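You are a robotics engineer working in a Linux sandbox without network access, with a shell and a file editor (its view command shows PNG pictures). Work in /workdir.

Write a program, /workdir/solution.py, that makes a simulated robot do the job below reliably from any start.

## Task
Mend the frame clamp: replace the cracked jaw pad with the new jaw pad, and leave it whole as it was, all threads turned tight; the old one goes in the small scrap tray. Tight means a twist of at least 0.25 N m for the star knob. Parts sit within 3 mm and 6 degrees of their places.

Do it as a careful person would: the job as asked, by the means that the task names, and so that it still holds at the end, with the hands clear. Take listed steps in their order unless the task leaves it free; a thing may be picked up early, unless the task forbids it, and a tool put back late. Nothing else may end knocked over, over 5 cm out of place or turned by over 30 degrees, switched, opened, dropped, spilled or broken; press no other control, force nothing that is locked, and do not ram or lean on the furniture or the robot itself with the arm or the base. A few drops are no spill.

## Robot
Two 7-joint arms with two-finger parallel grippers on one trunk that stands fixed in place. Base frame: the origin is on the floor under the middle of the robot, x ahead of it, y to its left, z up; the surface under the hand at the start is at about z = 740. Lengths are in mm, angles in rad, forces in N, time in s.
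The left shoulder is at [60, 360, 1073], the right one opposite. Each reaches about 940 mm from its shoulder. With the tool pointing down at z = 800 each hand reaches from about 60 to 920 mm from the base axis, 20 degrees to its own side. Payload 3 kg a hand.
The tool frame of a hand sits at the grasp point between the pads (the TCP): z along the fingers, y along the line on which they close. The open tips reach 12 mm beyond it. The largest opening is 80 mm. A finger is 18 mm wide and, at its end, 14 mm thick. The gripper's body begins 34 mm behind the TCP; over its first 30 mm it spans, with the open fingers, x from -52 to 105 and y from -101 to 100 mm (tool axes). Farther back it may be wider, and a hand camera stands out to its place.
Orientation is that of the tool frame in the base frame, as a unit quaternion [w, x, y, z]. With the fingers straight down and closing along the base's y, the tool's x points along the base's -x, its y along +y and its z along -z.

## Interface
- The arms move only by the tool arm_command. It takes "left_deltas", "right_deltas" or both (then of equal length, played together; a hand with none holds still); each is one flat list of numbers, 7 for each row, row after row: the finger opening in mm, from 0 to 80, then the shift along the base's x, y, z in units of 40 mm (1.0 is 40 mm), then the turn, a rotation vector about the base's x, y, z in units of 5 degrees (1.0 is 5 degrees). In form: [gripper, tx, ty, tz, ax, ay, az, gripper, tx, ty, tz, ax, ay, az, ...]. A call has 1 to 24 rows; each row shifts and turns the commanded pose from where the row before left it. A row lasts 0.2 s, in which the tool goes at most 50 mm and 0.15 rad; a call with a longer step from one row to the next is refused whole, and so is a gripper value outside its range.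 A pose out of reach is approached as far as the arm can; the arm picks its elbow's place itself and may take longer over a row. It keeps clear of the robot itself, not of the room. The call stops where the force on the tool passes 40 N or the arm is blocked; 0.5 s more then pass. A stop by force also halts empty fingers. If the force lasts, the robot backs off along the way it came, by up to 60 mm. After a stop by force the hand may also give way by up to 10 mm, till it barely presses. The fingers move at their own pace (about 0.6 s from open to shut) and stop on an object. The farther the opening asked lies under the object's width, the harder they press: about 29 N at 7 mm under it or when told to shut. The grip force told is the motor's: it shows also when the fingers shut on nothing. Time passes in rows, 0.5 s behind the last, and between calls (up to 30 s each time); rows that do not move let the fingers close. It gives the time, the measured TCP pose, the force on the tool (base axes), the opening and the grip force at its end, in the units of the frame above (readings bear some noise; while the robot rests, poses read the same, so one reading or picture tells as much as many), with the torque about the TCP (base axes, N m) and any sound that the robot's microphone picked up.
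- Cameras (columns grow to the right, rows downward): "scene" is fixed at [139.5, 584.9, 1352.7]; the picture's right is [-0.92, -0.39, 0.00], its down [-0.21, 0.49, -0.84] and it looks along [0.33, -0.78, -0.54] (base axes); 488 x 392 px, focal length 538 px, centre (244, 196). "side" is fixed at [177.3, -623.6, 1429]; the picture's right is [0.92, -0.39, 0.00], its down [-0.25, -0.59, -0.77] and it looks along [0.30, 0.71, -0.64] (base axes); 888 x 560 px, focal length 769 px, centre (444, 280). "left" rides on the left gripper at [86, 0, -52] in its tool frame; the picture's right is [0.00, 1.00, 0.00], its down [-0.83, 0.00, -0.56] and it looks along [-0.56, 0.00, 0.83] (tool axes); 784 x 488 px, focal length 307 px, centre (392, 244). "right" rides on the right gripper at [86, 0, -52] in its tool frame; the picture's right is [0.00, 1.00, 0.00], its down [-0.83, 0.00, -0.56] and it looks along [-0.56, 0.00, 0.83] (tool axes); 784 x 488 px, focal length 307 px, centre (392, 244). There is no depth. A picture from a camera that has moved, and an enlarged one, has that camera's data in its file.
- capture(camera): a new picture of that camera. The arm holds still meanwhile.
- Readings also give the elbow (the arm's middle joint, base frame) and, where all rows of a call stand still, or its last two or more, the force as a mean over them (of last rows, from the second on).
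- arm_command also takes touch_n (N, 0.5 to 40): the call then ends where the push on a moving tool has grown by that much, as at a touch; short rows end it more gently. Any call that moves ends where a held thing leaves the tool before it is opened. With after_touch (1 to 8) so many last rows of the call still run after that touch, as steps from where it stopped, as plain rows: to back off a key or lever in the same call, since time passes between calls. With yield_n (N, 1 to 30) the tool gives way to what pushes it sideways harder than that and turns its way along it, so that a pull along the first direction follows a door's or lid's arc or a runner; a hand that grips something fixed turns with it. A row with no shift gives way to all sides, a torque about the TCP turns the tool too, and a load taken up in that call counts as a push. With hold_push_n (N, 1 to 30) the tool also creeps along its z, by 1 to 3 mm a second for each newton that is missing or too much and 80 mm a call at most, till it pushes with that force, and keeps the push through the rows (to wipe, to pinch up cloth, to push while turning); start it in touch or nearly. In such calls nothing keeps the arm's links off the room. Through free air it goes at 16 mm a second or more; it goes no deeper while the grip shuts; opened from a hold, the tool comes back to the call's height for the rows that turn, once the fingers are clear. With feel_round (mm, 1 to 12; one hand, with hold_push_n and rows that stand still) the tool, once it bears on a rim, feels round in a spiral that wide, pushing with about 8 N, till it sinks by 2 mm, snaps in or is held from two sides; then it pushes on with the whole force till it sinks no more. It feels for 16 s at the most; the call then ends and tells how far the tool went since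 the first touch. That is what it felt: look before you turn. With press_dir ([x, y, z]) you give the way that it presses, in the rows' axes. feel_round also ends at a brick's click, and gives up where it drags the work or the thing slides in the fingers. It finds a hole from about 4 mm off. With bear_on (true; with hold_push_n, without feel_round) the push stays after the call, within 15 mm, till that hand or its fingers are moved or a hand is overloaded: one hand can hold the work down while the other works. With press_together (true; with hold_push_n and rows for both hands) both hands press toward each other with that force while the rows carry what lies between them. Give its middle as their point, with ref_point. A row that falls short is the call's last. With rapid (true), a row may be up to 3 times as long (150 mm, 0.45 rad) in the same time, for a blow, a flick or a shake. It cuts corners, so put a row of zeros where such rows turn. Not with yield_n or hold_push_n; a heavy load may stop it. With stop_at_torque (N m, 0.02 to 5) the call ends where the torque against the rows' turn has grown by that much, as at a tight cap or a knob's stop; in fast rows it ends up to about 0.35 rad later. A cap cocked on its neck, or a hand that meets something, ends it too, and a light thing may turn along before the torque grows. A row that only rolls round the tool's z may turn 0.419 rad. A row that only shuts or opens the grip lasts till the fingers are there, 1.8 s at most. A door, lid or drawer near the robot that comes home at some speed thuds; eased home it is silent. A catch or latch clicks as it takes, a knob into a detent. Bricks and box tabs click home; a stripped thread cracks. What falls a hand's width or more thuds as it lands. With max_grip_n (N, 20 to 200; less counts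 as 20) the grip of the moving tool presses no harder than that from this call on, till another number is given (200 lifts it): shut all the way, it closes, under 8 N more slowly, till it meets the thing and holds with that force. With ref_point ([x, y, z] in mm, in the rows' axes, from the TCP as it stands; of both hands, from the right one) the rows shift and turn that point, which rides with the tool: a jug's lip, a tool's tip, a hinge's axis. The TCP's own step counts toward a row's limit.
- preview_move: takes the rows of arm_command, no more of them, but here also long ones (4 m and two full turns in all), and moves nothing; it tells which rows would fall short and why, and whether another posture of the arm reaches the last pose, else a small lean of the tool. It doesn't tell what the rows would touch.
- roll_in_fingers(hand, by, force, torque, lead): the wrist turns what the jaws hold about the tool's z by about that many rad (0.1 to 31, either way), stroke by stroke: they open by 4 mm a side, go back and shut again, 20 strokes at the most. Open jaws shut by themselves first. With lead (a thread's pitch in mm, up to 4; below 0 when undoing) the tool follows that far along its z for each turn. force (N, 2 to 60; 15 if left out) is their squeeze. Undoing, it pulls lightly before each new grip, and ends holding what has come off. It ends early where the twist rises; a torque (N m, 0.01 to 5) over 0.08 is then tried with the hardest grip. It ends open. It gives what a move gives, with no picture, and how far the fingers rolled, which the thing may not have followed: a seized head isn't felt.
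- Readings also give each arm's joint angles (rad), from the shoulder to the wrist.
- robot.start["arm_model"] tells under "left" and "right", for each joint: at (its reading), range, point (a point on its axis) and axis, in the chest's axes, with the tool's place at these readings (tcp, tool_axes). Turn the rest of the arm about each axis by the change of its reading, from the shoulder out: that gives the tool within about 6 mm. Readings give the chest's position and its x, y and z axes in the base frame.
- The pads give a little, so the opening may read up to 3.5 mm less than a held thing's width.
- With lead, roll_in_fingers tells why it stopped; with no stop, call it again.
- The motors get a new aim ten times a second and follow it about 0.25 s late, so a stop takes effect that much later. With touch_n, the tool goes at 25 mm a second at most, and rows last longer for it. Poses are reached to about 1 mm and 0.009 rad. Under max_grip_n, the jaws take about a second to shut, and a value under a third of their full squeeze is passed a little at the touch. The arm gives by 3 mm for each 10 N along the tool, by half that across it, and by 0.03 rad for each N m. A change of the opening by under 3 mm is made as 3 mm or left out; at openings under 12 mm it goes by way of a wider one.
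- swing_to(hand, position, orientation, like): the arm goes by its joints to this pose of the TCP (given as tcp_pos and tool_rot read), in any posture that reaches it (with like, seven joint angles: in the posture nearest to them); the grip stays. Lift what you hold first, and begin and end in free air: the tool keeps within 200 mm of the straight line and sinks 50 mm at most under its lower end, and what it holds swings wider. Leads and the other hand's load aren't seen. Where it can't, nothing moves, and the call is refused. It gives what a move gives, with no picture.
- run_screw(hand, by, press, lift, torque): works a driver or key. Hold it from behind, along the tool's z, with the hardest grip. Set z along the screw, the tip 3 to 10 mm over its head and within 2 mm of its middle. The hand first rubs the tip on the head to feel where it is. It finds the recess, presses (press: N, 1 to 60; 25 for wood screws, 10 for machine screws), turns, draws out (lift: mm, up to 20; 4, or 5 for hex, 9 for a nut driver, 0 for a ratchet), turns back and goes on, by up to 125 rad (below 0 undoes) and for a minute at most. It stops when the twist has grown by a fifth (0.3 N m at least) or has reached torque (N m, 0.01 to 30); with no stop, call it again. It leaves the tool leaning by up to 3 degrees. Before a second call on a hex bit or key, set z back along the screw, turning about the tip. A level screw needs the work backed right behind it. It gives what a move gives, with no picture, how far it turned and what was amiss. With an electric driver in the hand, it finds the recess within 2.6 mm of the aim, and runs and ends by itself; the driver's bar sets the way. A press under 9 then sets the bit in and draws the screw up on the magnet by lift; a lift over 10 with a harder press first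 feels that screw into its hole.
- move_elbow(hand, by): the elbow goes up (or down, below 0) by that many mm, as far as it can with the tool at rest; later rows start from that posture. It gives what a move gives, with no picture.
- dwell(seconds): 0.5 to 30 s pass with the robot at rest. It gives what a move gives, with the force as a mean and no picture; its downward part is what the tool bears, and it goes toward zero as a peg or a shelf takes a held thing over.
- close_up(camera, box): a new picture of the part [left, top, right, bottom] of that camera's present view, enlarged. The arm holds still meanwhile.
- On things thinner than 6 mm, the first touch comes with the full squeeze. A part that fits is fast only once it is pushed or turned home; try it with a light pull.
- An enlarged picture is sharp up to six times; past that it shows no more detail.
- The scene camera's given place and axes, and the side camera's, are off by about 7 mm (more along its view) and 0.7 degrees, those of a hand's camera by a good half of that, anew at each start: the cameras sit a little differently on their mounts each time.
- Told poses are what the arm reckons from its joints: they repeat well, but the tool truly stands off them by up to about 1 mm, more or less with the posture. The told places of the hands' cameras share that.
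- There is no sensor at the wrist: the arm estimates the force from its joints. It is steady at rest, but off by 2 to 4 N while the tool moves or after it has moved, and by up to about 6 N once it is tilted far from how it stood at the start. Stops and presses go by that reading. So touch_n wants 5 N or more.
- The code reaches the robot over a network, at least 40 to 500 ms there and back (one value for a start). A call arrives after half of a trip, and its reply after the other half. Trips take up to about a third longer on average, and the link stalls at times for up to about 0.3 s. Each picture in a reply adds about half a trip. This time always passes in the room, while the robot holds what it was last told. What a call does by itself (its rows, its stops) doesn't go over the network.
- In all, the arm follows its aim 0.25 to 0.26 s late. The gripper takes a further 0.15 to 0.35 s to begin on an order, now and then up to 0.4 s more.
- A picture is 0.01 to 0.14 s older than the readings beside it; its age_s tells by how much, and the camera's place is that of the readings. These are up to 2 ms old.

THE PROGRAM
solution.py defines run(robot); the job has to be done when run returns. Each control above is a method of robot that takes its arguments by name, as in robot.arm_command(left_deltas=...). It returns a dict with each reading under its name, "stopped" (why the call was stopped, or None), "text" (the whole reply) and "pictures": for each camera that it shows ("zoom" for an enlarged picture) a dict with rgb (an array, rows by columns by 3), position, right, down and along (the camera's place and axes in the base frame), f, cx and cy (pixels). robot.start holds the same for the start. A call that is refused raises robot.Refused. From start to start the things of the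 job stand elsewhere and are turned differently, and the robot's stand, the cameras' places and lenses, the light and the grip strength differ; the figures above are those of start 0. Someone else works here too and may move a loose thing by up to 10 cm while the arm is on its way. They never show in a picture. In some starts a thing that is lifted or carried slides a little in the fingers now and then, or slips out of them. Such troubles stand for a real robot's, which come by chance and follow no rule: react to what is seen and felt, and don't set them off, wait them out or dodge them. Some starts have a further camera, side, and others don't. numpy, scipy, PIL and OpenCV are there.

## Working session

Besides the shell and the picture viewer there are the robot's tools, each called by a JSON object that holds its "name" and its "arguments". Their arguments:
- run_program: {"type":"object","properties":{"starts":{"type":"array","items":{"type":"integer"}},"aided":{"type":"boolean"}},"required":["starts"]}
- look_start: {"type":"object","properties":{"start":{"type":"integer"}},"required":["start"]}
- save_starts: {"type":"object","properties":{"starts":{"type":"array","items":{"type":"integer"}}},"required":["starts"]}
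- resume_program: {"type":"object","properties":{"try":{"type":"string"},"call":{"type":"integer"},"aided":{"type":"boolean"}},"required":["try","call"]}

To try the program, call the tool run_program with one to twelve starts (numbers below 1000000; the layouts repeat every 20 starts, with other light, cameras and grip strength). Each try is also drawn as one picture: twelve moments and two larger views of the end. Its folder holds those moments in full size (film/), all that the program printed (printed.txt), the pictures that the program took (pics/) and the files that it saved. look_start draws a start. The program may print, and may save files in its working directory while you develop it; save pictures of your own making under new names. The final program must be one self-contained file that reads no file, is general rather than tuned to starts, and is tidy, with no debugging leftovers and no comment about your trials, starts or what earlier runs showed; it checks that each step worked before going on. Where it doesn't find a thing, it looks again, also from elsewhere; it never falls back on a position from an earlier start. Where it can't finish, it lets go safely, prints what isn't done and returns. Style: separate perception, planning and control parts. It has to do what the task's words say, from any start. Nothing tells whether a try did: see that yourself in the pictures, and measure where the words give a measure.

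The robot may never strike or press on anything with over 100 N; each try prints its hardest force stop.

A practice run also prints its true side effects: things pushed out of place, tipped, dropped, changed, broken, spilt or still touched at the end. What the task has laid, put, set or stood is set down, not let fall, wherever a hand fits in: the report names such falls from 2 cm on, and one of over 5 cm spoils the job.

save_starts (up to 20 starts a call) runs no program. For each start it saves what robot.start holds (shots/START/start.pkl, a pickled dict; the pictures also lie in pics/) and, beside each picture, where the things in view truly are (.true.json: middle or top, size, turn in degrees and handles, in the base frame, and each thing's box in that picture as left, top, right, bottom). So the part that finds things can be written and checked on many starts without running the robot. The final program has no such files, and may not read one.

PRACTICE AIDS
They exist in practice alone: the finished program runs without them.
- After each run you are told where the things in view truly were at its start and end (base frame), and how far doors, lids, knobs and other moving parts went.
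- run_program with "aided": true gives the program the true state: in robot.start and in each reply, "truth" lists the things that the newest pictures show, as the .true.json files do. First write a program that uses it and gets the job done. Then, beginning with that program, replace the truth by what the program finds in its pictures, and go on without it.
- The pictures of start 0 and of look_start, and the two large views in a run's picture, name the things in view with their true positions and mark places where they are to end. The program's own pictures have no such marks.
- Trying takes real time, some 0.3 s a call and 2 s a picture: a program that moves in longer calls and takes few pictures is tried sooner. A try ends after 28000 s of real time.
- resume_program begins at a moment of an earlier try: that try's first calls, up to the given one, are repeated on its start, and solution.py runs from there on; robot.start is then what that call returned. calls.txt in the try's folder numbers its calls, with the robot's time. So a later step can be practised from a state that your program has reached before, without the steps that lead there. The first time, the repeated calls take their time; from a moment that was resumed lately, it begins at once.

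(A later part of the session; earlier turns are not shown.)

```bash
cd /workdir && cat src/h_job.py
```

```text
# =============================================================== the job

HOVER = 65.0
HIGH = 1090.0
LOOKOUTS = [(0, 0), (70, 130), (70, -130), (-110, 160), (-110, -150)]
SEATING_TORQUE, FINAL_TORQUE = 0.45, 0.55
FEEL_PATTERN = [(0, 0), (0, 0), (1.2, 0), (-1.2, 0), (0, 1.2), (0, -1.2), (2.4, 0), (-2.4, 0)]
MAX_STEPS, MAX_MISHAPS, MAX_STROKES = 80, 16, 20


class Stuck(Exception):
    """The job can't be finished."""


class Job:
    """Deals with one part after another, each time going by what was last seen."""

    def __init__(self, robot):
        self.hands = [Hand(robot, side) for side in ("left", "right")]
        self.hand = self.hands[0]
        self.scene = Scene()
        self.held = self.pinch = self.taken_as = self.hold_error = None
        self.failed_grips = []
        self.has_bearings = self.must_regrip = self.tight = self.reviewed = False

    def run(self):
        mishaps = 0
        for _ in range(MAX_STEPS):
            try:
                if not self.has_bearings:
                    self.get_bearings()
                elif not self.step():
                    return
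            except Mishap as mishap:
                mishaps += 1
                if mishaps > MAX_MISHAPS:
                    raise Stuck(str(mishap)) from mishap
                print(f"Trying again: {mishap}.")
                self.recover()
        raise Stuck("it took too many steps")

    def step(self):
        """Does what the state of the bench calls for next. Tells whether there was anything."""
        scene = self.scene
        missing = [part for part in (*scene.parts, scene.tray) if part.pose is None]
        errand = next_errand(scene)
        if self.held is not None:
            self.put(*errand)
        elif missing:
            self.search(missing[0])
        elif errand is not None and errand[0] is scene.knob and scene.is_fitted(scene.knob):
            self.unscrew()
        elif errand is not None:
            self.take(*errand)
        elif not self.tight:
            self.tighten()
        elif not self.reviewed:
            self.review()
        else:
            return False
        return True

    def recover(self):
        """Gets the hand free and up, so that the next step can start afresh."""
        hand = self.hand
        if self.held is not None and not self.is_holding():
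            self.forget_load()
        if self.held is None:
            hand.set_fingers(max(hand.order, hand.opening + 10))
        if hand.aim[2, 3] < self.scene.level + 160:
            hand.move(backed_off(hand.aim, 40), step=10)

    # ---- getting about

    def other(self, hand):
        return self.hands[hand is self.hands[0]]

    def stow(self, hand):
        hand.go(at_height(hand.aim, max(hand.aim[2, 3], HIGH)),
                shift(400, 500 * hand.reach.sign, HIGH) @ DOWN)

    def use(self, hand):
        if hand is not self.hand:
            self.stow(self.hand)
            self.hand = hand
        if not hand.calibrated:
            self.go_high(self.overview())
            self.calibrate()
            self.scene.learn_wood(hand.look())

    def overview(self, forward=0.0, sideways=0.0):
        """A high pose from which the camera looks nearly straight down on the board."""
        base = self.scene.base.pose
        x, y = (580.0, 20.0) if base is None else base[:2, 3] + (20, 0)
        tool = shift(x + forward, y + sideways, HIGH) @ turn("y", 28) @ DOWN
        return self.hand.reach.drawn_in(tool)

    def go_high(self, tool):
        hand = self.hand
        height = max(hand.aim[2, 3], HIGH)
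        hand.go(at_height(hand.aim, height), at_height(tool, height), tool)

    def travel(self, tool):
        hand = self.hand
        points = hand_underside(max(hand.order, hand.opening), hand.opening)
        if self.held is not None:
            load = self.held.points[::3]
            points = np.concatenate([points, load, load + (0, 0, TIP - load[:, 2].min())])
        hand.go(*Relief(self.scene).route(hand.reach, hand.aim, tool, points))

    # ---- finding things

    def calibrate(self):
        hand = self.hand
        for openings in ((70, 24), (60, 34), (50, 16)):
            gauges = []
            for opening in openings:
                hand.set_fingers(opening)
                gauges.append(hand.look(apply(hand.pose, finger_marks(opening).points), 18))
            hand.set_fingers(80)
            if calibrate_on_fingers(gauges) > SURE_SUPPORT:
                hand.calibrated = True
                return gauges
        raise Mishap(f"the {hand.side} camera does not show its fingers clearly")

    def get_bearings(self):
        """Calibrates the working hand's camera, measures the clamp and maps the board."""
        hand, scene = self.hand, self.scene
        self.stow(self.other(hand))
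        self.go_high(self.overview())
        gauges = self.calibrate()
        for forward, sideways in LOOKOUTS:
            scene.base.pose = None
            self.go_high(self.overview(forward, sideways))
            if not scene.spot_clamp(hand.look()):
                continue
            self.go_high(self.overview())
            wide, views = hand.look(), []
            target = apply(scene.base.pose, (10, 0, 56))
            corners = apply(scene.base.pose, lattice([-50, 78], [-25, 25], [10, 104]))
            for angle in (80, 0, -80):
                tool = viewpoint(target, 200, hand.reach.easy_yaw(target) + angle)
                (hand.go if views else self.go_high)(hand.reach.drawn_in(tool))
                views.append(hand.look(corners, 10))
            if scene.measure_clamp(views, gauges):
                scene.learn_wood(wide)
                self.has_bearings = scene.map_board(wide)
            if self.has_bearings:
                return
        raise Stuck("the clamp was not found")

    def look_closer(self, part, place):
        """An enlarged view of where a part may be, on the board or on top of something."""
        return self.hand.look(place + np.outer([0, 50], UP), 0.7 * part.shape.size.max() + 15)

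    def look_round(self, part, place):
        """Views of a place from above and from three sides."""
        hand, relief, points = self.hand, Relief(self.scene), hand_underside(80, 80)
        views = [self.look_closer(part, place)]
        target = np.append(place[:2], self.scene.level + 50)
        for angle in (100, 0, -100):
            tool = hand.reach.drawn_in(viewpoint(target, 220, hand.reach.easy_yaw(target) + angle))
            self.travel(relief.raised(tool, points))
            views.append(self.look_closer(part, place))
        return views

    def look_for(self, part):
        """Looks for a part from where the hand is. One that was disturbed may lie any way up."""
        scene, lookout = self.scene, self.hand.aim
        for place in scene.likely_places(self.hand.look(), part)[:2]:
            if part is scene.tray or part.last_place is None:
                if scene.recognise(self.look_closer(part, place), part, place):
                    return True
            if part is not scene.tray:
                if scene.examine(self.look_round(part, place), part, place):
                    return True
                self.go_high(lookout)
        return False

    def search(self, part):
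        self.use(self.hands[0])
        self.hand.order = 80.0
        for forward, sideways in LOOKOUTS:
            self.go_high(self.overview(forward, sideways))
            if self.look_for(part):
                return
        raise Stuck(f"the {part.name} was not found")

    def inspect(self, part, slack=FLAT_SLACK):
        """Looks at a part from where the hand is. Tells whether it is where it should be."""
        scene = self.scene
        if scene.on_clamp(part):
            view = self.hand.look(np.concatenate([part.points, scene.clamp_corners()]), 6)
            scene.refit_clamp(view)
        else:
            view = self.hand.look(part.points, 20)
        return scene.confirm(view, part, slack)

    # ---- taking

    def choose_grip(self, part, kind):
        """The hand and grip that bring a part farthest toward its goal."""
        def best(plan_for):
            options = [(hand, plan_take(part, plan_for(hand), hand.aim, hand.reach, relief,
                                        self.failed_grips)) for hand in self.hands]
            return min(((hand, grip) for hand, grip in options if grip is not None), default=None,
                       key=lambda option: option[1].cost + 4 * self.hands.index(option[0])
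                       + 1.5 * (option[0] is not self.hand))

        relief = Relief(self.scene, part)
        for goals in goal_choices(self.scene, part, part.pose, kind, relief):
            choice = best(lambda hand: partial(plan_put, goals, hand.reach, relief))
            if choice is not None:
                return choice
        choice = best(lambda hand: partial(plan_handover, part, hand.reach, self.other(hand).reach))
        if choice is not None:
            return choice
        if part.fell:
            part.fell = False
            part.lose(part.middle)
            raise Mishap(f"the {part.name} has fallen where no hand can take it")
        raise Stuck(f"no hand can take the {part.name} where it lies")

    def take(self, part, kind):
        hand, grip = self.choose_grip(part, kind)
        if part.tilt > 110 and kind != "tray" and not self.other(hand).calibrated:
            self.use(self.other(hand))
        for _ in range(3):
            self.use(hand)
            hand.order = grip.opening
            self.travel(backed_off(grip.tool, HOVER))
            if not self.inspect(part):
                self.failed_grips.append(grip.tool)
                return
            hand, grip = self.choose_grip(part, kind)
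            above = backed_off(grip.tool, HOVER)
            if hand is self.hand and gap_xy(above, hand.aim) < 12 and twist_between(above, hand.aim) < 25:
                break
        else:
            raise Mishap(f"the {part.name} keeps moving")
        lead_in = part.design.lead_in if self.scene.on_clamp(part) else 0.0
        self.reach_for(part, grip)
        self.grasp(part, grip.pinch)
        if not hand.move(shift(z=lead_in + 6) @ hand.aim, step=5, touch_n=15):
            raise Mishap(f"the {part.name} did not come up freely")

    def reach_for(self, part, grip):
        hand = self.hand
        hand.order = grip.opening
        hand.go(backed_off(grip.tool, HOVER))
        if hand.lower(grip.tool, slow_from=4, beyond=0) > 2.5:
            self.failed_grips.append(grip.tool)
            part.lose(part.middle)
            raise Mishap(f"the fingers met something on their way to the {part.name}")

    def shut_on(self, part, pinch):
        hand = self.hand
        hand.set_fingers(pinch.width - 10)
        if not max(pinch.width - 4, 3) < hand.opening < pinch.width + 3:
            self.failed_grips.append(hand.aim)
            part.lose(part.middle)
            hand.set_fingers(pinch.width + 12)
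            raise Mishap(f"the fingers did not shut on the {part.name}")

    def grasp(self, part, pinch):
        self.shut_on(part, pinch)
        self.measure_hold(part, pinch, part.pose)

    def measure_hold(self, part, pinch, pose):
        """Notes that the fingers have shut on a part at this pose, and measures how it sits."""
        view = self.hand.look(apply(pose, part.shape.points), 10)
        part.pose, part.in_hand = centred(inverse(view.tool) @ pose, pinch), True
        self.held, self.pinch, self.taken_as, self.must_regrip = part, pinch, pose, False
        seen = fit_held(view, part, pinch, may_have_slid=False)
        self.hold_error = np.zeros(3) if seen is None else sight_error(view, part, seen)
        if seen is not None:
            part.pose = shift(*-self.hold_error) @ seen

    # ---- holding

    def is_holding(self):
        return self.hand.opening > max(self.pinch.width - 6, 3.0)

    def forget_load(self):
        self.held.lose(self.hand.pose[:3, 3])
        self.held.fell, self.held = True, None

    def check_hold(self, also=()):
        """Measures anew how the held part sits. Gives the view, which shows other points too."""
        hand, part = self.hand, self.held
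        if not self.is_holding():
            raise Mishap(f"the {part.name} slipped out")
        view = hand.look(np.concatenate([apply(hand.pose, part.points), *also]), 10)
        seen = fit_held(view, part, self.pinch, may_have_slid=True)
        if seen is not None:
            part.pose = shift(*-self.hold_error) @ seen
        return view

    def plan_passing(self, part):
        giver, taker = self.hand, self.other(self.hand)
        if not taker.calibrated:
            return None
        return plan_handover(part, giver.reach, taker.reach, part.pose, self.pinch, giver.aim)

    def turn_over(self, part):
        """Passes a part that is held upside down to the other hand, which takes it by its top."""
        giver, taker = self.hand, self.other(self.hand)
        self.travel(giver.reach.before_facing())
        try:
            self.check_hold()
            plan = self.plan_passing(part)
            if plan is None:
                raise Mishap(f"the {part.name} has shifted in the fingers")
            taker.order = plan.pinch.width + 20
            taker.go(taker.reach.before_facing(), plan.taking @ shift(z=-110))
            giver.go(plan.giving @ shift(z=-70), plan.giving, step=25)
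            self.check_hold()
            pose = giver.pose @ part.pose
            side = np.sign(dot(plan.taking[:3, 1], pose[:3, :3] @ plan.pinch.axis))
            taking = pinch_pose(pose, plan.pinch, side, toward=-giver.pose[:3, 2])
            taker.go(taking @ shift(z=-50), step=25)
            if not taker.move(taking, step=5, touch_n=TOUCH):
                raise Mishap("the hands touched")
            taker.set_fingers(plan.pinch.width - 10)
            if not -4 < taker.opening - plan.pinch.width < 3:
                raise Mishap(f"the {taker.side} hand did not get hold of the {part.name}")
            giver.set_fingers(self.pinch.width + 12)
            self.hand = taker
            self.measure_hold(part, plan.pinch, pose)
        finally:
            self.part_hands()

    def part_hands(self):
        """Takes the empty hand away from the working one, and turns that one downward."""
        empty = self.other(self.hand)
        empty.set_fingers(max(empty.order, empty.opening + 10))
        for hand in (empty, self.hand):
            if lean(hand.aim) < 135:
                way = max(0.0, 100 - hand.reach.sign * hand.aim[1, 3])
                hand.move(hand.aim @ shift(z=-way), step=12)
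                hand.move(hand.reach.before_facing())
            if hand is empty:
                self.stow(hand)

    # ---- putting

    def choose_put(self, part, kind):
        """The kind of goal and the way to it that bring the held part farthest, or None."""
        hand, relief = self.hand, Relief(self.scene)
        for goals in goal_choices(self.scene, part, self.taken_as, kind, relief):
            put = plan_put(goals, hand.reach, relief, part.pose, self.pinch, hand.aim)
            if put is not None:
                return goals.kind, put
        return None, None

    def put(self, part, wanted):
        scene = self.scene
        if not self.is_holding():
            raise Mishap(f"the {part.name} slipped out")
        kind, put = self.choose_put(part, "board" if self.must_regrip else wanted)
        if kind is None and self.plan_passing(part) is not None:
            self.turn_over(part)
        elif kind is None:
            self.set_down_anyhow(part)
        elif kind == "seat":
            self.travel(shift(z=HOVER) @ put.tool)
            scene.refit_clamp(self.check_hold([scene.clamp_corners()]))
            self.insert(part)
        elif kind == "tray":
            self.travel(shift(z=HOVER) @ put.tool)
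            if scene.confirm(self.check_hold([scene.tray.points]), scene.tray):
                self.set_down(part, kind)
            else:
                self.look_for(scene.tray)
        else:
            self.travel(shift(z=42) @ put.tool)
            self.check_hold()
            self.set_down(part, "board")

    def set_down(self, part, wanted):
        kind, put = self.choose_put(part, wanted)
        if kind is not None:
            self.lower_and_let_go(part, put, stays=kind != "tumble")

    def set_down_anyhow(self, part):
        """Puts the held part on a free place of the board with the hand pointing down."""
        hand, relief = self.hand, Relief(self.scene)
        stance = DOWN @ part.pose
        stance[:3, 3] = 0
        goals = parking_goals(self.scene, part, relief, "tumble", [stance])
        for height in (0, 4, 8):
            raised = goals._replace(poses=shift(z=height) @ goals.poses)
            put = plan_put(raised, hand.reach, relief, part.pose, self.pinch, hand.aim)
            if put is not None:
                self.lower_and_let_go(part, put, stays=False)
                return
        raise Stuck(f"there is no place to set down the {part.name}")

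    def lower_and_let_go(self, part, put, stays):
        hand, scene = self.hand, self.scene
        self.travel(shift(z=42) @ put.tool)
        short = hand.lower(put.tool, slow_from=6, beyond=12)
        if self.is_holding() and short > 8:
            scene.bare &= np.linalg.norm(grid_points(put.tool[2, 3]) - put.tool[:3, 3], axis=2) > 50
            raise Mishap(f"something is in the way of the {part.name}")
        self.release(part, put, stays)

    def insert(self, part):
        """Lowers the held part into its seat, feeling round it if it catches on the rim."""
        hand, scene = self.hand, self.scene
        entry = part.design.lead_in - THREAD_LENGTH * (part is scene.knob)
        for aside in FEEL_PATTERN:
            for _ in range(2):
                kind, put = self.choose_put(part, "seat")
                if kind != "seat":
                    self.must_regrip = True
                    return
                if part is scene.knob:
                    put = put._replace(tool=wound_back(put.tool, scene.base.pose[:3, 3], hand.reach))
                above = shift(z=entry + 6) @ put.tool @ shift(*aside)
                arrived = np.linalg.norm((above - hand.aim)[:3, 3]) < 5
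                hand.go(at_height(above, max(above[2, 3], hand.aim[2, 3])), above, step=25)
                if arrived:
                    break
                self.check_hold()
            short = hand.lower(put.tool @ shift(*aside), slow_from=entry + 6)
            if not self.is_holding():
                raise Mishap(f"the {part.name} slipped out")
            if part is scene.knob and short < 2 and self.start_thread():
                return
            if part is not scene.knob and short < 3:
                self.release(part, put, stays=True)
                return
            hand.go(shift(z=max(entry + 12 - short, 8)) @ hand.aim, step=8)
        self.must_regrip = True
        raise Mishap(f"the {part.name} does not go into its place")

    def let_go(self, part, opening, resting_z):
        hand = self.hand
        if not self.is_holding():
            raise Mishap(f"the {part.name} slipped out")
        part.pose = at_height(hand.pose @ part.pose, resting_z)
        part.in_hand, part.fell, self.held = False, False, None
        hand.set_fingers(opening)

    def release(self, part, put, stays):
        """Lets go and draws back. A part that should stay as it was put is checked."""
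        resting_z = (put.tool @ part.pose)[2, 3]
        self.let_go(part, put.opening if stays else put.opening + 16, resting_z)
        self.hand.go(backed_off(self.hand.aim, HOVER), step=22)
        if not stays:
            part.lose(part.middle)
        elif self.inspect(part, LOOSE_SLACK):
            part.pose = settled(part, resting_z)

    # ---- the knob

    def grip_knob(self, way):
        """Brings the open fingers round the knob, at the far end of the wrist's play."""
        hand, scene, knob = self.hands[0], self.scene, self.scene.knob
        self.use(hand)
        knob.pose = settled(knob, knob.pose[2, 3])
        grip = knob_grip(knob.pose, hand.reach, way)
        hand.order = grip.opening
        is_round_it = gap_xy(hand.aim, knob.pose) < 6 and abs((hand.aim - grip.tool)[2, 3]) < 4
        if is_round_it:
            back = hand.reach.yaw(grip.tool) - hand.reach.yaw(hand.aim)
            if not hand.follow(helix(hand.aim, knob.pose[:3, 3], back, 0, 22)):
                raise Mishap("the open fingers caught on the star knob")
            scene.confirm(hand.look(knob.points, 8), knob, (1, 1, 0.05, 0.05, 0.05, 5))
        else:
            self.travel(shift(z=HOVER) @ grip.tool)
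            self.inspect(knob)
        if not scene.is_fitted(knob):
            raise Mishap("the star knob is not where it should be")
        grip = knob_grip(knob.pose, hand.reach, way)
        if is_round_it:
            hand.go(grip.tool)
        else:
            self.reach_for(knob, grip)
        return grip

    def turn_knob(self, degrees, step, still_rows=0, **stops):
        """Turns the gripped knob along its thread. Tells whether it went all the way."""
        hand, knob = self.hand, self.scene.knob
        axis, start = knob.pose[:3, 3], hand.reach.yaw(hand.aim)
        poses = helix(hand.aim, axis, degrees, PITCH, step)
        through = hand.follow(poses + poses[-1:] * still_rows, **stops)
        knob.pose = helix(knob.pose, axis, hand.reach.yaw(hand.aim) - start, PITCH, 360)[-1]
        return through

    def stroke(self, way):
        """How far the wrist can still turn that way."""
        return way * Reach.WRIST_PLAY - self.hand.reach.wrist_turn(self.hand.aim)

    def knob_is_free(self):
        """Pulls lightly on the gripped knob, and puts it back if it holds."""
        hand = self.hand
        start, height, pull = hand.aim, hand.pose[2, 3], hand.force[2]
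        hand.move(shift(z=3.5) @ start, step=1.8)
        if hand.pose[2, 3] - height + 0.3 * (hand.force[2] - pull) > 1.2:
            return True
        hand.move(start, step=1.8)
        return False

    def unscrew(self):
        hand, scene, knob = self.hands[0], self.scene, self.scene.knob
        self.tight = self.reviewed = False
        for _ in range(MAX_STROKES):
            grip = self.grip_knob(1)
            self.shut_on(knob, grip.pinch)
            if not self.turn_knob(self.stroke(1), 22):
                raise Mishap("the star knob does not turn")
            if scene.knob_rise() > THREAD_LENGTH - 3 and self.knob_is_free():
                rise = min(scene.knob_rise(), THREAD_LENGTH) + 3.5
                knob.pose = at_height(knob.pose, scene.seat(knob)[2, 3] + rise)
                self.grasp(knob, grip.pinch)
                hand.move(shift(z=12) @ hand.aim, step=4, touch_n=15)
                return
            hand.set_fingers(grip.opening)
        raise Stuck("the star knob does not come off")

    def start_thread(self):
        """Turns the held knob on the stud, and lets go of it if it has caught."""
        hand, knob = self.hand, self.scene.knob
        axis, stroke = (hand.aim @ knob.pose)[:3, 3], self.stroke(-1)
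        hand.move(shift(z=-1) @ hand.aim)
        hand.follow(helix(hand.aim, axis, stroke, PITCH, 15), stop_at_torque=SEATING_TORQUE)
        hand.move(shift(z=1) @ hand.aim)
        if self.knob_is_free():
            return False
        self.let_go(knob, 66, self.scene.seat(knob)[2, 3] + THREAD_LENGTH + PITCH * stroke / 360)
        knob.pose = settled(knob, knob.pose[2, 3])
        return True

    def nip_up(self, idle_torque):
        """Turns the gripped knob on in small steps. Tells whether the final torque was reached."""
        hand, opening, torques = self.hand, self.hand.opening, [0.0]
        for _ in range(20):
            self.turn_knob(-3, 3, still_rows=2)
            torques.append(hand.torque[2] - idle_torque)
            if np.mean(torques[-2:]) > FINAL_TORQUE:
                return True
            if hand.opening > opening + 0.5:
                return torques[-1] > SEATING_TORQUE
        return False

    def tighten(self):
        hand, scene, knob = self.hands[0], self.scene, self.scene.knob
        seated = False
        for _ in range(MAX_STROKES):
            grip = self.grip_knob(-1)
            idle_torque = hand.torque[2]
            self.shut_on(knob, grip.pinch)
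            if seated:
                self.tight, seated = self.nip_up(idle_torque), False
            else:
                step = 22 if scene.knob_rise() > 2.2 else 6
                seated = not self.turn_knob(self.stroke(-1), step, stop_at_torque=SEATING_TORQUE)
            hand.set_fingers(grip.opening)
            if self.tight:
                break
        else:
            raise Stuck("the star knob does not get tight")
        hand.go(shift(z=HOVER) @ hand.aim, step=22)
        if self.inspect(knob, LOOSE_SLACK) and scene.knob_rise() > 2.5:
            knob.fell = True
            raise Mishap("the star knob jammed before it was home")

    # ---- the end

    def review(self):
        """Takes a last look at the tray and the clamp."""
        scene = self.scene
        self.reviewed = True
        self.go_high(self.overview())
        view = self.hand.look(scene.tray.points, 15)
        if scene.confirm(view, scene.tray):
            scene.confirm(view, scene.old_pad)
        else:
            scene.old_pad.lose(scene.old_pad.middle)
        self.inspect(scene.knob)

    def left_undone(self):
        scene = self.scene
        if not self.has_bearings:
            return ["the clamp has not been touched"]
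        undone = [] if scene.is_scrapped() else ["the cracked jaw pad is not in the scrap tray"]
        undone += [f"the {part.name} is not in its place"
                   for part in scene.parts[1:] if not scene.is_fitted(part)]
        return undone + ([] if self.tight else ["the star knob has not been tightened"])

    def finish(self):
        """Sets down whatever is still held and takes the hand clear."""
        hand = self.hand
        if self.held is not None and self.is_holding():
            with contextlib.suppress(Mishap, Stuck):
                self.put(self.held, "board")
        if self.held is not None and self.is_holding():
            hand.lower(at_height(hand.aim, self.scene.level), slow_from=40, beyond=0)
        self.held = None
        self.recover()
        self.stow(self.hand)


def run(robot):
    job = Job(robot)
    try:
        job.run()
    except (Stuck, Mishap) as reason:
        print(f"Stopping: {reason}.")
    finally:
        with contextlib.suppress(Mishap):
            job.finish()
    undone = job.left_undone()
    print(f"Not done: {'; '.join(undone)}." if undone
          else "The clamp is mended and the cracked pad is in the scrap tray.")
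```

```bash
cd /workdir && cat src/f_plan.py src/g_control.py
```

```text
# ============================================================== planning

class Reach:
    """Which tool poses one arm takes with ease, and how it goes between them."""

    SPAN = 797.0
    WRIST_PLAY = 140.0

    def __init__(self, side):
        self.sign = 1 if side == "left" else -1
        self.shoulder = np.array([60.0, 360.0 * self.sign, 1073.0])

    def easy_yaw(self, points):
        """The tool's yaw at which the wrist is in the middle of its play."""
        out = points - self.shoulder
        return np.degrees(np.arctan2(out[..., 1], out[..., 0])) - 44 * self.sign

    def wrist_turn(self, tools):
        yaw = np.arctan2(-tools[..., 1, 0] - tools[..., 0, 1], tools[..., 1, 1] - tools[..., 0, 0])
        return wrap(np.degrees(yaw) - self.easy_yaw(tools[..., :3, 3]))

    def yaw(self, tools):
        return self.easy_yaw(tools[..., :3, 3]) + self.wrist_turn(tools)

    def span(self, tools):
        """How far the wrist is from the shoulder."""
        return np.linalg.norm(tools[..., :3, 3] - 210 * tools[..., :3, 2] - self.shoulder, axis=-1)

    def drawn_in(self, tool):
        """The pose, moved level toward the shoulder until it is well within reach."""
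        while self.span(tool) > self.SPAN - 40:
            tool = shift(*5 * unit((self.shoulder - tool[:3, 3])[:2])) @ tool
        return tool

    def strain(self, tools, max_tilt=50.0):
        """How awkward each tool pose is; infinite if the arm can't take it."""
        tilt = np.degrees(np.arccos(np.clip(-tools[..., 2, 2], -1, 1)))
        wrist = np.abs(self.wrist_turn(tools))
        possible = (self.span(tools) < self.SPAN) & (wrist < self.WRIST_PLAY) & (tilt < max_tilt)
        return np.where(possible, (wrist / 100) ** 2 + tilt / 8, np.inf)

    def between(self, start, end, step):
        """Poses along a straight line, with the wrist turning the way that it can."""
        first, last = self.yaw(start), self.yaw(end)
        upright = turn("z", -first) @ start
        tilt = rotation_vector(turn("z", -last) @ end @ inverse(upright))
        way = end[:3, 3] - start[:3, 3]
        angle = np.hypot(last - first, np.degrees(np.linalg.norm(tilt)))
        count = int(np.ceil(max(np.linalg.norm(way) / step, angle / 8.0, 1)))
        poses = []
        for share in np.arange(1, count + 1) / count:
            pose = turn("z", first + share * (last - first)) @ rotation(share * tilt) @ upright
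            pose[:3, 3] = start[:3, 3] + share * way
            poses.append(pose)
        return poses

    def facing(self, twist):
        """The level pose, high over the board, in which this hand meets the other one."""
        return shift(490, 0, 980) @ turn("x", -90 * self.sign) @ turn("z", twist * self.sign) @ DOWN

    def before_facing(self):
        return shift(490, 130 * self.sign, 1000) @ turn("z", -20 * self.sign) @ DOWN


class Relief:
    """How high things stand on the bench. Whatever is well off the board counts as tall."""

    def __init__(self, scene, without=None):
        x, y, _ = np.moveaxis(grid_points(0), 2, 0)
        beside = np.maximum(y - y[scene.board].max(), y[scene.board].min() - y) - 60
        behind = 3 * (x - x[scene.board].max() - 25)
        ground = np.where(scene.board, scene.level, scene.level - BOARD_THICKNESS)
        ground += np.maximum(np.clip(beside, 0, 120), np.clip(behind, 0, 280))
        bodies = [Body(CRADLE, scene.base.pose)] + scene.bodies(without)
        triangles = np.concatenate([apply(body.pose, body.shape.triangles)
                                    for body in bodies if not body.in_hand])
        tops = triangles[:, :, 2].max(1)
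        things = np.zeros(ground.shape, np.float32)
        for index in np.argsort(tops):
            cv2.fillConvexPoly(things, cells(triangles[index]), float(tops[index]))
        self.taken = things > 0
        self.heights = cv2.dilate(np.maximum(ground, things), np.ones((3, 3), np.uint8))
        self.level = scene.level

    def clearance(self, tool, points):
        placed = apply(tool, points)
        return float(np.min(placed[:, 2] - on_grid(self.heights, placed)))

    def raised(self, tool, points):
        """The pose, raised until these points of the tool clear all things, also unseen ones."""
        room = min(self.clearance(tool, points), apply(tool, points)[:, 2].min() - self.level - 30)
        return shift(z=max(0.0, 9 - room)) @ tool

    def route(self, reach, start, end, points):
        """Waypoints on which these points of the tool pass over all things."""
        height = -np.inf
        for tool in reach.between(start, end, 8.0):
            needed = self.raised(tool, points)[2, 3]
            if needed > tool[2, 3]:
                height = max(height, needed)
        return [at_height(pose, height) for pose in (start, end) if pose[2, 3] < height] + [end]


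Grip = namedtuple("Grip", "tool pinch opening cost")
Goals = namedtuple("Goals", "kind poses costs max_tilt", defaults=[50.0])
Handover = namedtuple("Handover", "giving taking pinch cost")


def pinch_pose(pose, pinch, side, tilt=0.0, toward=-UP):
    """The tool pose that takes a part by a pinch, pointing as nearly as it can in a direction."""
    across = side * pose[:3, :3] @ np.asarray(pinch.axis, float)
    along = unit(toward - dot(toward, across) * across)
    tool = shift(*apply(pose, pinch.middle))
    tool[:3, :3] = np.column_stack([np.cross(across, along), across, along])
    return tool @ turn("y", tilt) @ shift(z=-pinch.rise)


def backed_off(tool, distance):
    """The pose drawn back upward, with each finger staying in its plane."""
    across = tool[:3, 1]
    return shift(*distance * unit(UP - across[2] * across)) @ tool


def fits_in_hand(shape, hold, pinch):
    """Whether a part at `hold` in the tool frame stays out of the fingers' way and the palm."""
    x, y, z = apply(hold, shape.points).T
    fouls_finger = (abs(x) < FINGER_WIDTH / 2) & (z < TIP) & (abs(y) > pinch.width / 2 + 2.5)
    return not np.any(fouls_finger | (z < PALM + 3))


def possible_grips(part, reach, relief):
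    for pinch, (room, squeeze_cost) in itertools.product(part.design.pinches, ((16, 0), (7, 2))):
        if abs(part.pose[2, :3] @ pinch.axis) > 0.75:
            continue
        points = hand_underside(pinch.width + room, pinch.width)
        for side, tilt in itertools.product((1, -1), (0, 10, -10, 20, -20, 32, -32, 45, -45)):
            tool = pinch_pose(part.pose, pinch, side, tilt)
            cost = float(reach.strain(tool)) + squeeze_cost + 2 * pinch.makeshift
            if not np.isfinite(cost):
                continue
            lift = max(0.0, 1.0 - relief.clearance(tool, points)) / -tool[2, 2]
            tool = tool @ shift(z=-lift)
            if (lift <= pinch.spare and relief.clearance(tool, points) > 0.5
                    and fits_in_hand(part.shape, inverse(tool) @ part.pose, pinch)):
                yield Grip(tool, pinch, pinch.width + room, cost + lift / 8 + abs(tool[2, 1]) * 6)


def plan_put(goals, reach, relief, hold, pinch, start):
    """The easiest way to bring a part, held at `hold` in the tool frame, to one of its goals."""
    if goals.kind == "seat" and pinch.makeshift:
        return None
    tools = goals.poses @ inverse(hold)
    costs = goals.costs + reach.strain(tools, goals.max_tilt)
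    costs += np.abs(reach.yaw(tools) - reach.yaw(start)) / 200
    order = np.argsort(costs)[:np.isfinite(costs).sum()]
    for room in (12, 6):
        points = hand_underside(pinch.width + room, pinch.width)
        corners = points[ConvexHull(points).vertices]
        lowest = (tools[order, 2, :3] @ corners.T).min(1) + tools[order, 2, 3]
        for index in order[lowest > relief.level - 0.8][:150]:
            if relief.clearance(tools[index], points) > -0.8:
                return Grip(tools[index], pinch, pinch.width + room, costs[index] + (12 - room) / 6)
    return None


def plan_handover(part, giver, taker, hold, pinch, start):
    """The best way for the other hand to take a part that is held upside down, or None."""
    fingers, options = hand_underside(pinch.width + 12, pinch.width), []
    easy = [taker.facing(twist) for twist in range(0, 91, 15)]
    for other, side in itertools.product(part.design.pinches, (1, -1)):
        if abs(hold[2, :3] @ other.axis) > 0.5:
            continue
        opposite = pinch_pose(hold, other, side, toward=-UP)
        tilt = angle_between(opposite[:3, 2], -hold[:3, 2])
        if tilt > 50 or not fits_in_hand(part.shape, inverse(opposite) @ hold, other):
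            continue
        gap = cdist(fingers, apply(opposite, hand_underside(other.width + 20, other.width))).min()
        for giving in map(giver.facing, range(0, 91, 30)):
            off = min(twist_between(giving @ opposite, taking) for taking in easy)
            if gap > 6 and off < 25:
                cost = (off + tilt) / 8 + 20 / gap + 2 * other.makeshift
                options.append(Handover(giving, giving @ opposite, other, cost))
    return min(options, key=lambda option: option.cost, default=None)


def plan_take(part, carry_on, start, reach, relief, failures):
    """The grip with which a part is best taken, given a plan for what follows, or None."""
    def effort(grip):
        again = sum(gap_xy(grip.tool, tool) < 10 and twist_between(grip.tool, tool) < 25
                    for tool in failures)
        return grip.cost + 1.5 * again + abs(reach.yaw(grip.tool) - reach.yaw(start)) / 400

    best, chosen = np.inf, None
    for grip in sorted(possible_grips(part, reach, relief), key=effort):
        if effort(grip) >= best:
            break
        then = carry_on(inverse(grip.tool) @ part.pose, grip.pinch, grip.tool)
        if then is not None and effort(grip) + then.cost < best:
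            best = effort(grip) + then.cost
            chosen = grip._replace(cost=best)
    return chosen


def seat_goals(scene, part):
    if part is scene.knob:
        poses = [scene.seat(part) @ shift(z=THREAD_LENGTH) @ spin for spin in spins(12)]
        return Goals("seat", np.array(poses), np.zeros(len(poses)), 12.0)
    poses = [scene.seat(part) @ spin @ way
             for spin in spins(part.design.period) for way in part.right_ways]
    return Goals("seat", np.array(poses), np.zeros(len(poses)))


def tray_goals(scene, part):
    poses, costs = [], []
    for face, spin in itertools.product([np.eye(4), FLIPPED, *ON_ITS_SIDES], spins(15)):
        pose = lying(part.shape, spin @ face, (0, 0, TRAY_FLOOR))
        room = np.array([43.0, 32.0]) - np.abs(apply(pose, part.shape.points)[:, :2]).max(0)
        for place in lattice([-1, 0, 1], [-1, 0, 1]) * np.clip(room, 0, None):
            poses.append(scene.tray.pose @ shift(*place) @ pose)
            costs.append(np.linalg.norm(place) / 15)
    return Goals("tray", np.array(poses), np.array(costs))


def parking_goals(scene, part, relief, kind, stances):
    """Places for a part in these stances on plain board, clear of all things and near the clamp."""
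    def distances(mask):
        return CELL * cv2.distanceTransform(mask.astype(np.uint8), cv2.DIST_L2, 5)

    margin = 30 if kind == "board" else 38
    free = (distances(scene.bare) > 10) & (distances(~relief.taken) > margin)
    stud = scene.base.pose[:3, 3]
    places = stud + lattice(np.arange(-190, 31, 20), steps(260, 20), [0])
    places = places[on_grid(free, places)]
    rim = part.shape.points[::7]
    solid = np.concatenate([rim + share * (part.shape.middle - rim) for share in (0, 0.35, 0.7)])
    poses, costs = [np.zeros((0, 4, 4))], [np.zeros(0)]
    for spin, stance in itertools.product(spins(15), stances):
        pose = lying(part.shape, spin @ stance, np.zeros(3))
        spots = places[on_grid(free, places[:, None] + apply(pose, solid)).all(1)]
        poses.append(np.repeat(pose[None], len(spots), 0))
        poses[-1][:, :3, 3] += spots
        askew = abs(wrap(heading(pose) - heading(scene.base.pose), part.design.period))
        costs.append(np.linalg.norm(spots - stud, axis=1) / 100 + askew / 50
                     + part.tilt_at(stance) / 6)
    return Goals(kind, np.concatenate(poses), np.concatenate(costs))


def goal_choices(scene, part, pose, kind, relief):
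    """Where a part that is now at this pose is to go, then the goals to fall back on."""
    if kind == "seat" and part.tilt_at(pose) < 12:
        yield seat_goals(scene, part)
    if kind == "tray" and scene.tray.pose is not None:
        yield tray_goals(scene, part)
    yield parking_goals(scene, part, relief, "board", part.right_ways)
    better = [way for way in part.design.stances if part.tilt_at(way) < part.tilt_at(pose) - 12]
    yield parking_goals(scene, part, relief, "tumble", better)


def next_errand(scene):
    """The part to be dealt with next and where it is to go, or None when all are in place."""
    stack = [scene.new_pad, scene.jaw, scene.washer, scene.knob]
    done = list(itertools.takewhile(lambda part: scene.is_fitted(part) and not part.fell, stack))
    to_fit = stack[len(done):]
    to_scrap = [] if scene.is_scrapped() and not scene.old_pad.fell else [scene.old_pad]
    in_the_way = sorted((part for part in scene.parts if part not in done and scene.on_clamp(part)),
                        key=lambda part: -part.middle[2])
    queue = [part for part in scene.parts if part.in_hand] + in_the_way + to_scrap + to_fit
    if not queue:
        return None
    part = queue[0]
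    if part is scene.old_pad:
        return part, "tray"
    return part, "seat" if part is to_fit[0] and in_the_way in ([], [part]) else "board"


def frame_box(points, margin):
    """The part of a hand camera's picture that holds these points of its frame."""
    depth = np.maximum(points[:, 2:], 30.0)
    pixels = HAND_PICTURE / 2 + HAND_FOCAL * points[:, :2] / depth
    low = np.clip((pixels - HAND_FOCAL * margin / depth).min(0), 0, HAND_PICTURE)
    high = np.clip((pixels + HAND_FOCAL * margin / depth).max(0), 0, HAND_PICTURE)
    size = HAND_PICTURE * np.clip(((high - low) / HAND_PICTURE).max(), 1 / 5, 1)
    corner = np.clip((low + high - size) / 2, 0, HAND_PICTURE - size)
    return [int(round(value)) for value in (*corner, *(corner + size))]


def viewpoint(target, distance, yaw):
    """The upright tool pose at which the hand's camera looks at a point from that far."""
    tool = turn("z", yaw) @ DOWN
    return shift(*(np.asarray(target) - apply(tool @ MOUNT, (0, 0, distance)))) @ tool


def helix(start, axis_point, degrees, lead, step):
    """Poses that roll the tool about an upright axis, rising by `lead` for each turn."""
    count = max(1, int(np.ceil(abs(degrees) / step)))
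    return [shift(z=lead * angle / 360) @ about(axis_point, turn("z", angle)) @ start
            for angle in degrees * np.arange(1, count + 1) / count]


def knob_grip(knob, reach, way):
    """The grip on the knob from which the wrist can turn farthest that way (1 undoes)."""
    grips = [Grip(pinch_pose(knob, pinch, side), pinch, 66.0, 0.0)
             for pinch in KNOB.pinches if not pinch.makeshift for side in (1, -1)]
    return min((grip for grip in grips if abs(reach.wrist_turn(grip.tool)) < reach.WRIST_PLAY),
               key=lambda grip: way * reach.wrist_turn(grip.tool))


def wound_back(tool, axis_point, reach):
    """The pose turned about an upright axis till all the wrist's play is left for tightening."""
    return about(axis_point, turn("z", reach.WRIST_PLAY - 4 - reach.wrist_turn(tool))) @ tool


# =============================================================== control

TOUCH = 7.0


class Mishap(Exception):
    """A step did not go as planned; it can be tried again after a new look."""


class Hand:
    """One arm with its gripper and camera.

    Poses are those of the tool as the camera's told place implies them.
    `aim` is the pose last asked for, from which the next row starts, and
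    `order` is the opening that the rows ask for.
    """

    def __init__(self, robot, side):
        self.robot, self.side = robot, side
        self.reach = Reach(side)
        self.camera, self.calibrated = Camera(), False
        self.offset, self.looks = np.zeros(3), 0
        self.read(robot.start)
        self.aim, self.doubt = self.pose.copy(), 1.0
        self.order = min(self.opening, 80.0)

    def call(self, control, **arguments):
        try:
            return getattr(self.robot, control)(**arguments)
        except self.robot.Refused as refusal:
            raise Mishap(f"the robot refused {control} ({refusal})") from refusal

    def read(self, reply):
        w, x, y, z = reply[f"{self.side}_tool_rot"]
        self.pose = shift(*(np.array(reply[f"{self.side}_tcp_pos"]) - self.offset))
        self.pose[:3, :3] = Rotation.from_quat([x, y, z, w]).as_matrix()
        self.force = np.array(reply[f"{self.side}_force"])
        self.torque = np.array(reply[f"{self.side}_torque"])
        self.opening = reply[f"{self.side}_grip_width"]

    def follow(self, poses, **stops):
        """Runs the tool through poses, one row each. Tells whether it got to the end."""
        for first in range(0, len(poses), 24):
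            path, rows = [self.aim, *poses[first:first + 24]], []
            for before, after in zip(path, path[1:]):
                rows += [min(self.order, 80.0), *((after - before)[:3, 3] / 40),
                         *(np.degrees(rotation_vector(after @ inverse(before))) / 5)]
            deltas = {f"{self.side}_deltas": [float(value) for value in rows]}
            reply = self.call("arm_command", **deltas, **stops)
            self.read(reply)
            self.aim = path[-1].copy()
            if reply["stopped"]:
                self.aim, self.doubt = self.pose.copy(), 0.3
                return False
        return True

    def move(self, *waypoints, step=45.0, **stops):
        """Goes straight from each waypoint to the next. Tells whether it got to the end."""
        corners = [self.aim, *waypoints]
        return self.follow([pose for start, end in zip(corners, corners[1:])
                            for pose in self.reach.between(start, end, step)], **stops)

    def go(self, *waypoints, step=45.0):
        """Moves through free air, and learns from the arrival where the rows start from."""
        if not self.move(*waypoints, step=step):
            raise Mishap(f"the {self.side} hand was stopped on its way")
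        error = self.pose[:3, 3] - self.aim[:3, 3]
        if np.linalg.norm(error) > 4 or twist_between(self.pose, self.aim) > 3:
            self.aim, self.doubt = self.pose.copy(), 0.3
            raise Mishap(f"the {self.side} hand fell short of its aim")
        self.doubt += 0.01
        gain = self.doubt / (self.doubt + 0.11)
        twist = rotation_vector(inverse(self.aim) @ self.pose)
        self.aim = shift(*gain * error) @ self.aim @ rotation(gain * twist)
        self.doubt *= 1 - gain

    def lower(self, tool, slow_from, beyond=6.0):
        """Feels its way down to a pose and a little past it. Gives how far above it it ended."""
        near = backed_off(tool, min(slow_from, self.aim[2, 3] - tool[2, 3]))
        self.follow(self.reach.between(self.aim, near, 5.0)
                    + self.reach.between(near, shift(z=-beyond) @ tool, 1.8), touch_n=TOUCH)
        return self.pose[2, 3] - tool[2, 3]

    def set_fingers(self, opening):
        self.order = float(np.clip(opening, 0, 80))
        self.follow([self.aim])

    def look(self, points=None, margin=12.0):
        """Takes a picture, enlarged to these points of the base frame if any are given."""
        if points is None:
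            picture = self.call("capture", camera=self.side)["pictures"][self.side]
        else:
            eye = self.pose @ MOUNT @ self.camera.correction
            box = frame_box(apply(inverse(eye), points), margin)
            picture = self.call("close_up", camera=self.side, box=box)["pictures"]["zoom"]
        view = View(picture, self.camera, self.opening)
        self.looks += 1
        change = (self.pose[:3, 3] - view.tool[:3, 3]) / min(self.looks, 12)
        self.offset += change
        self.aim = shift(*-change) @ self.aim
        self.pose = shift(*-change) @ self.pose
        return view
```

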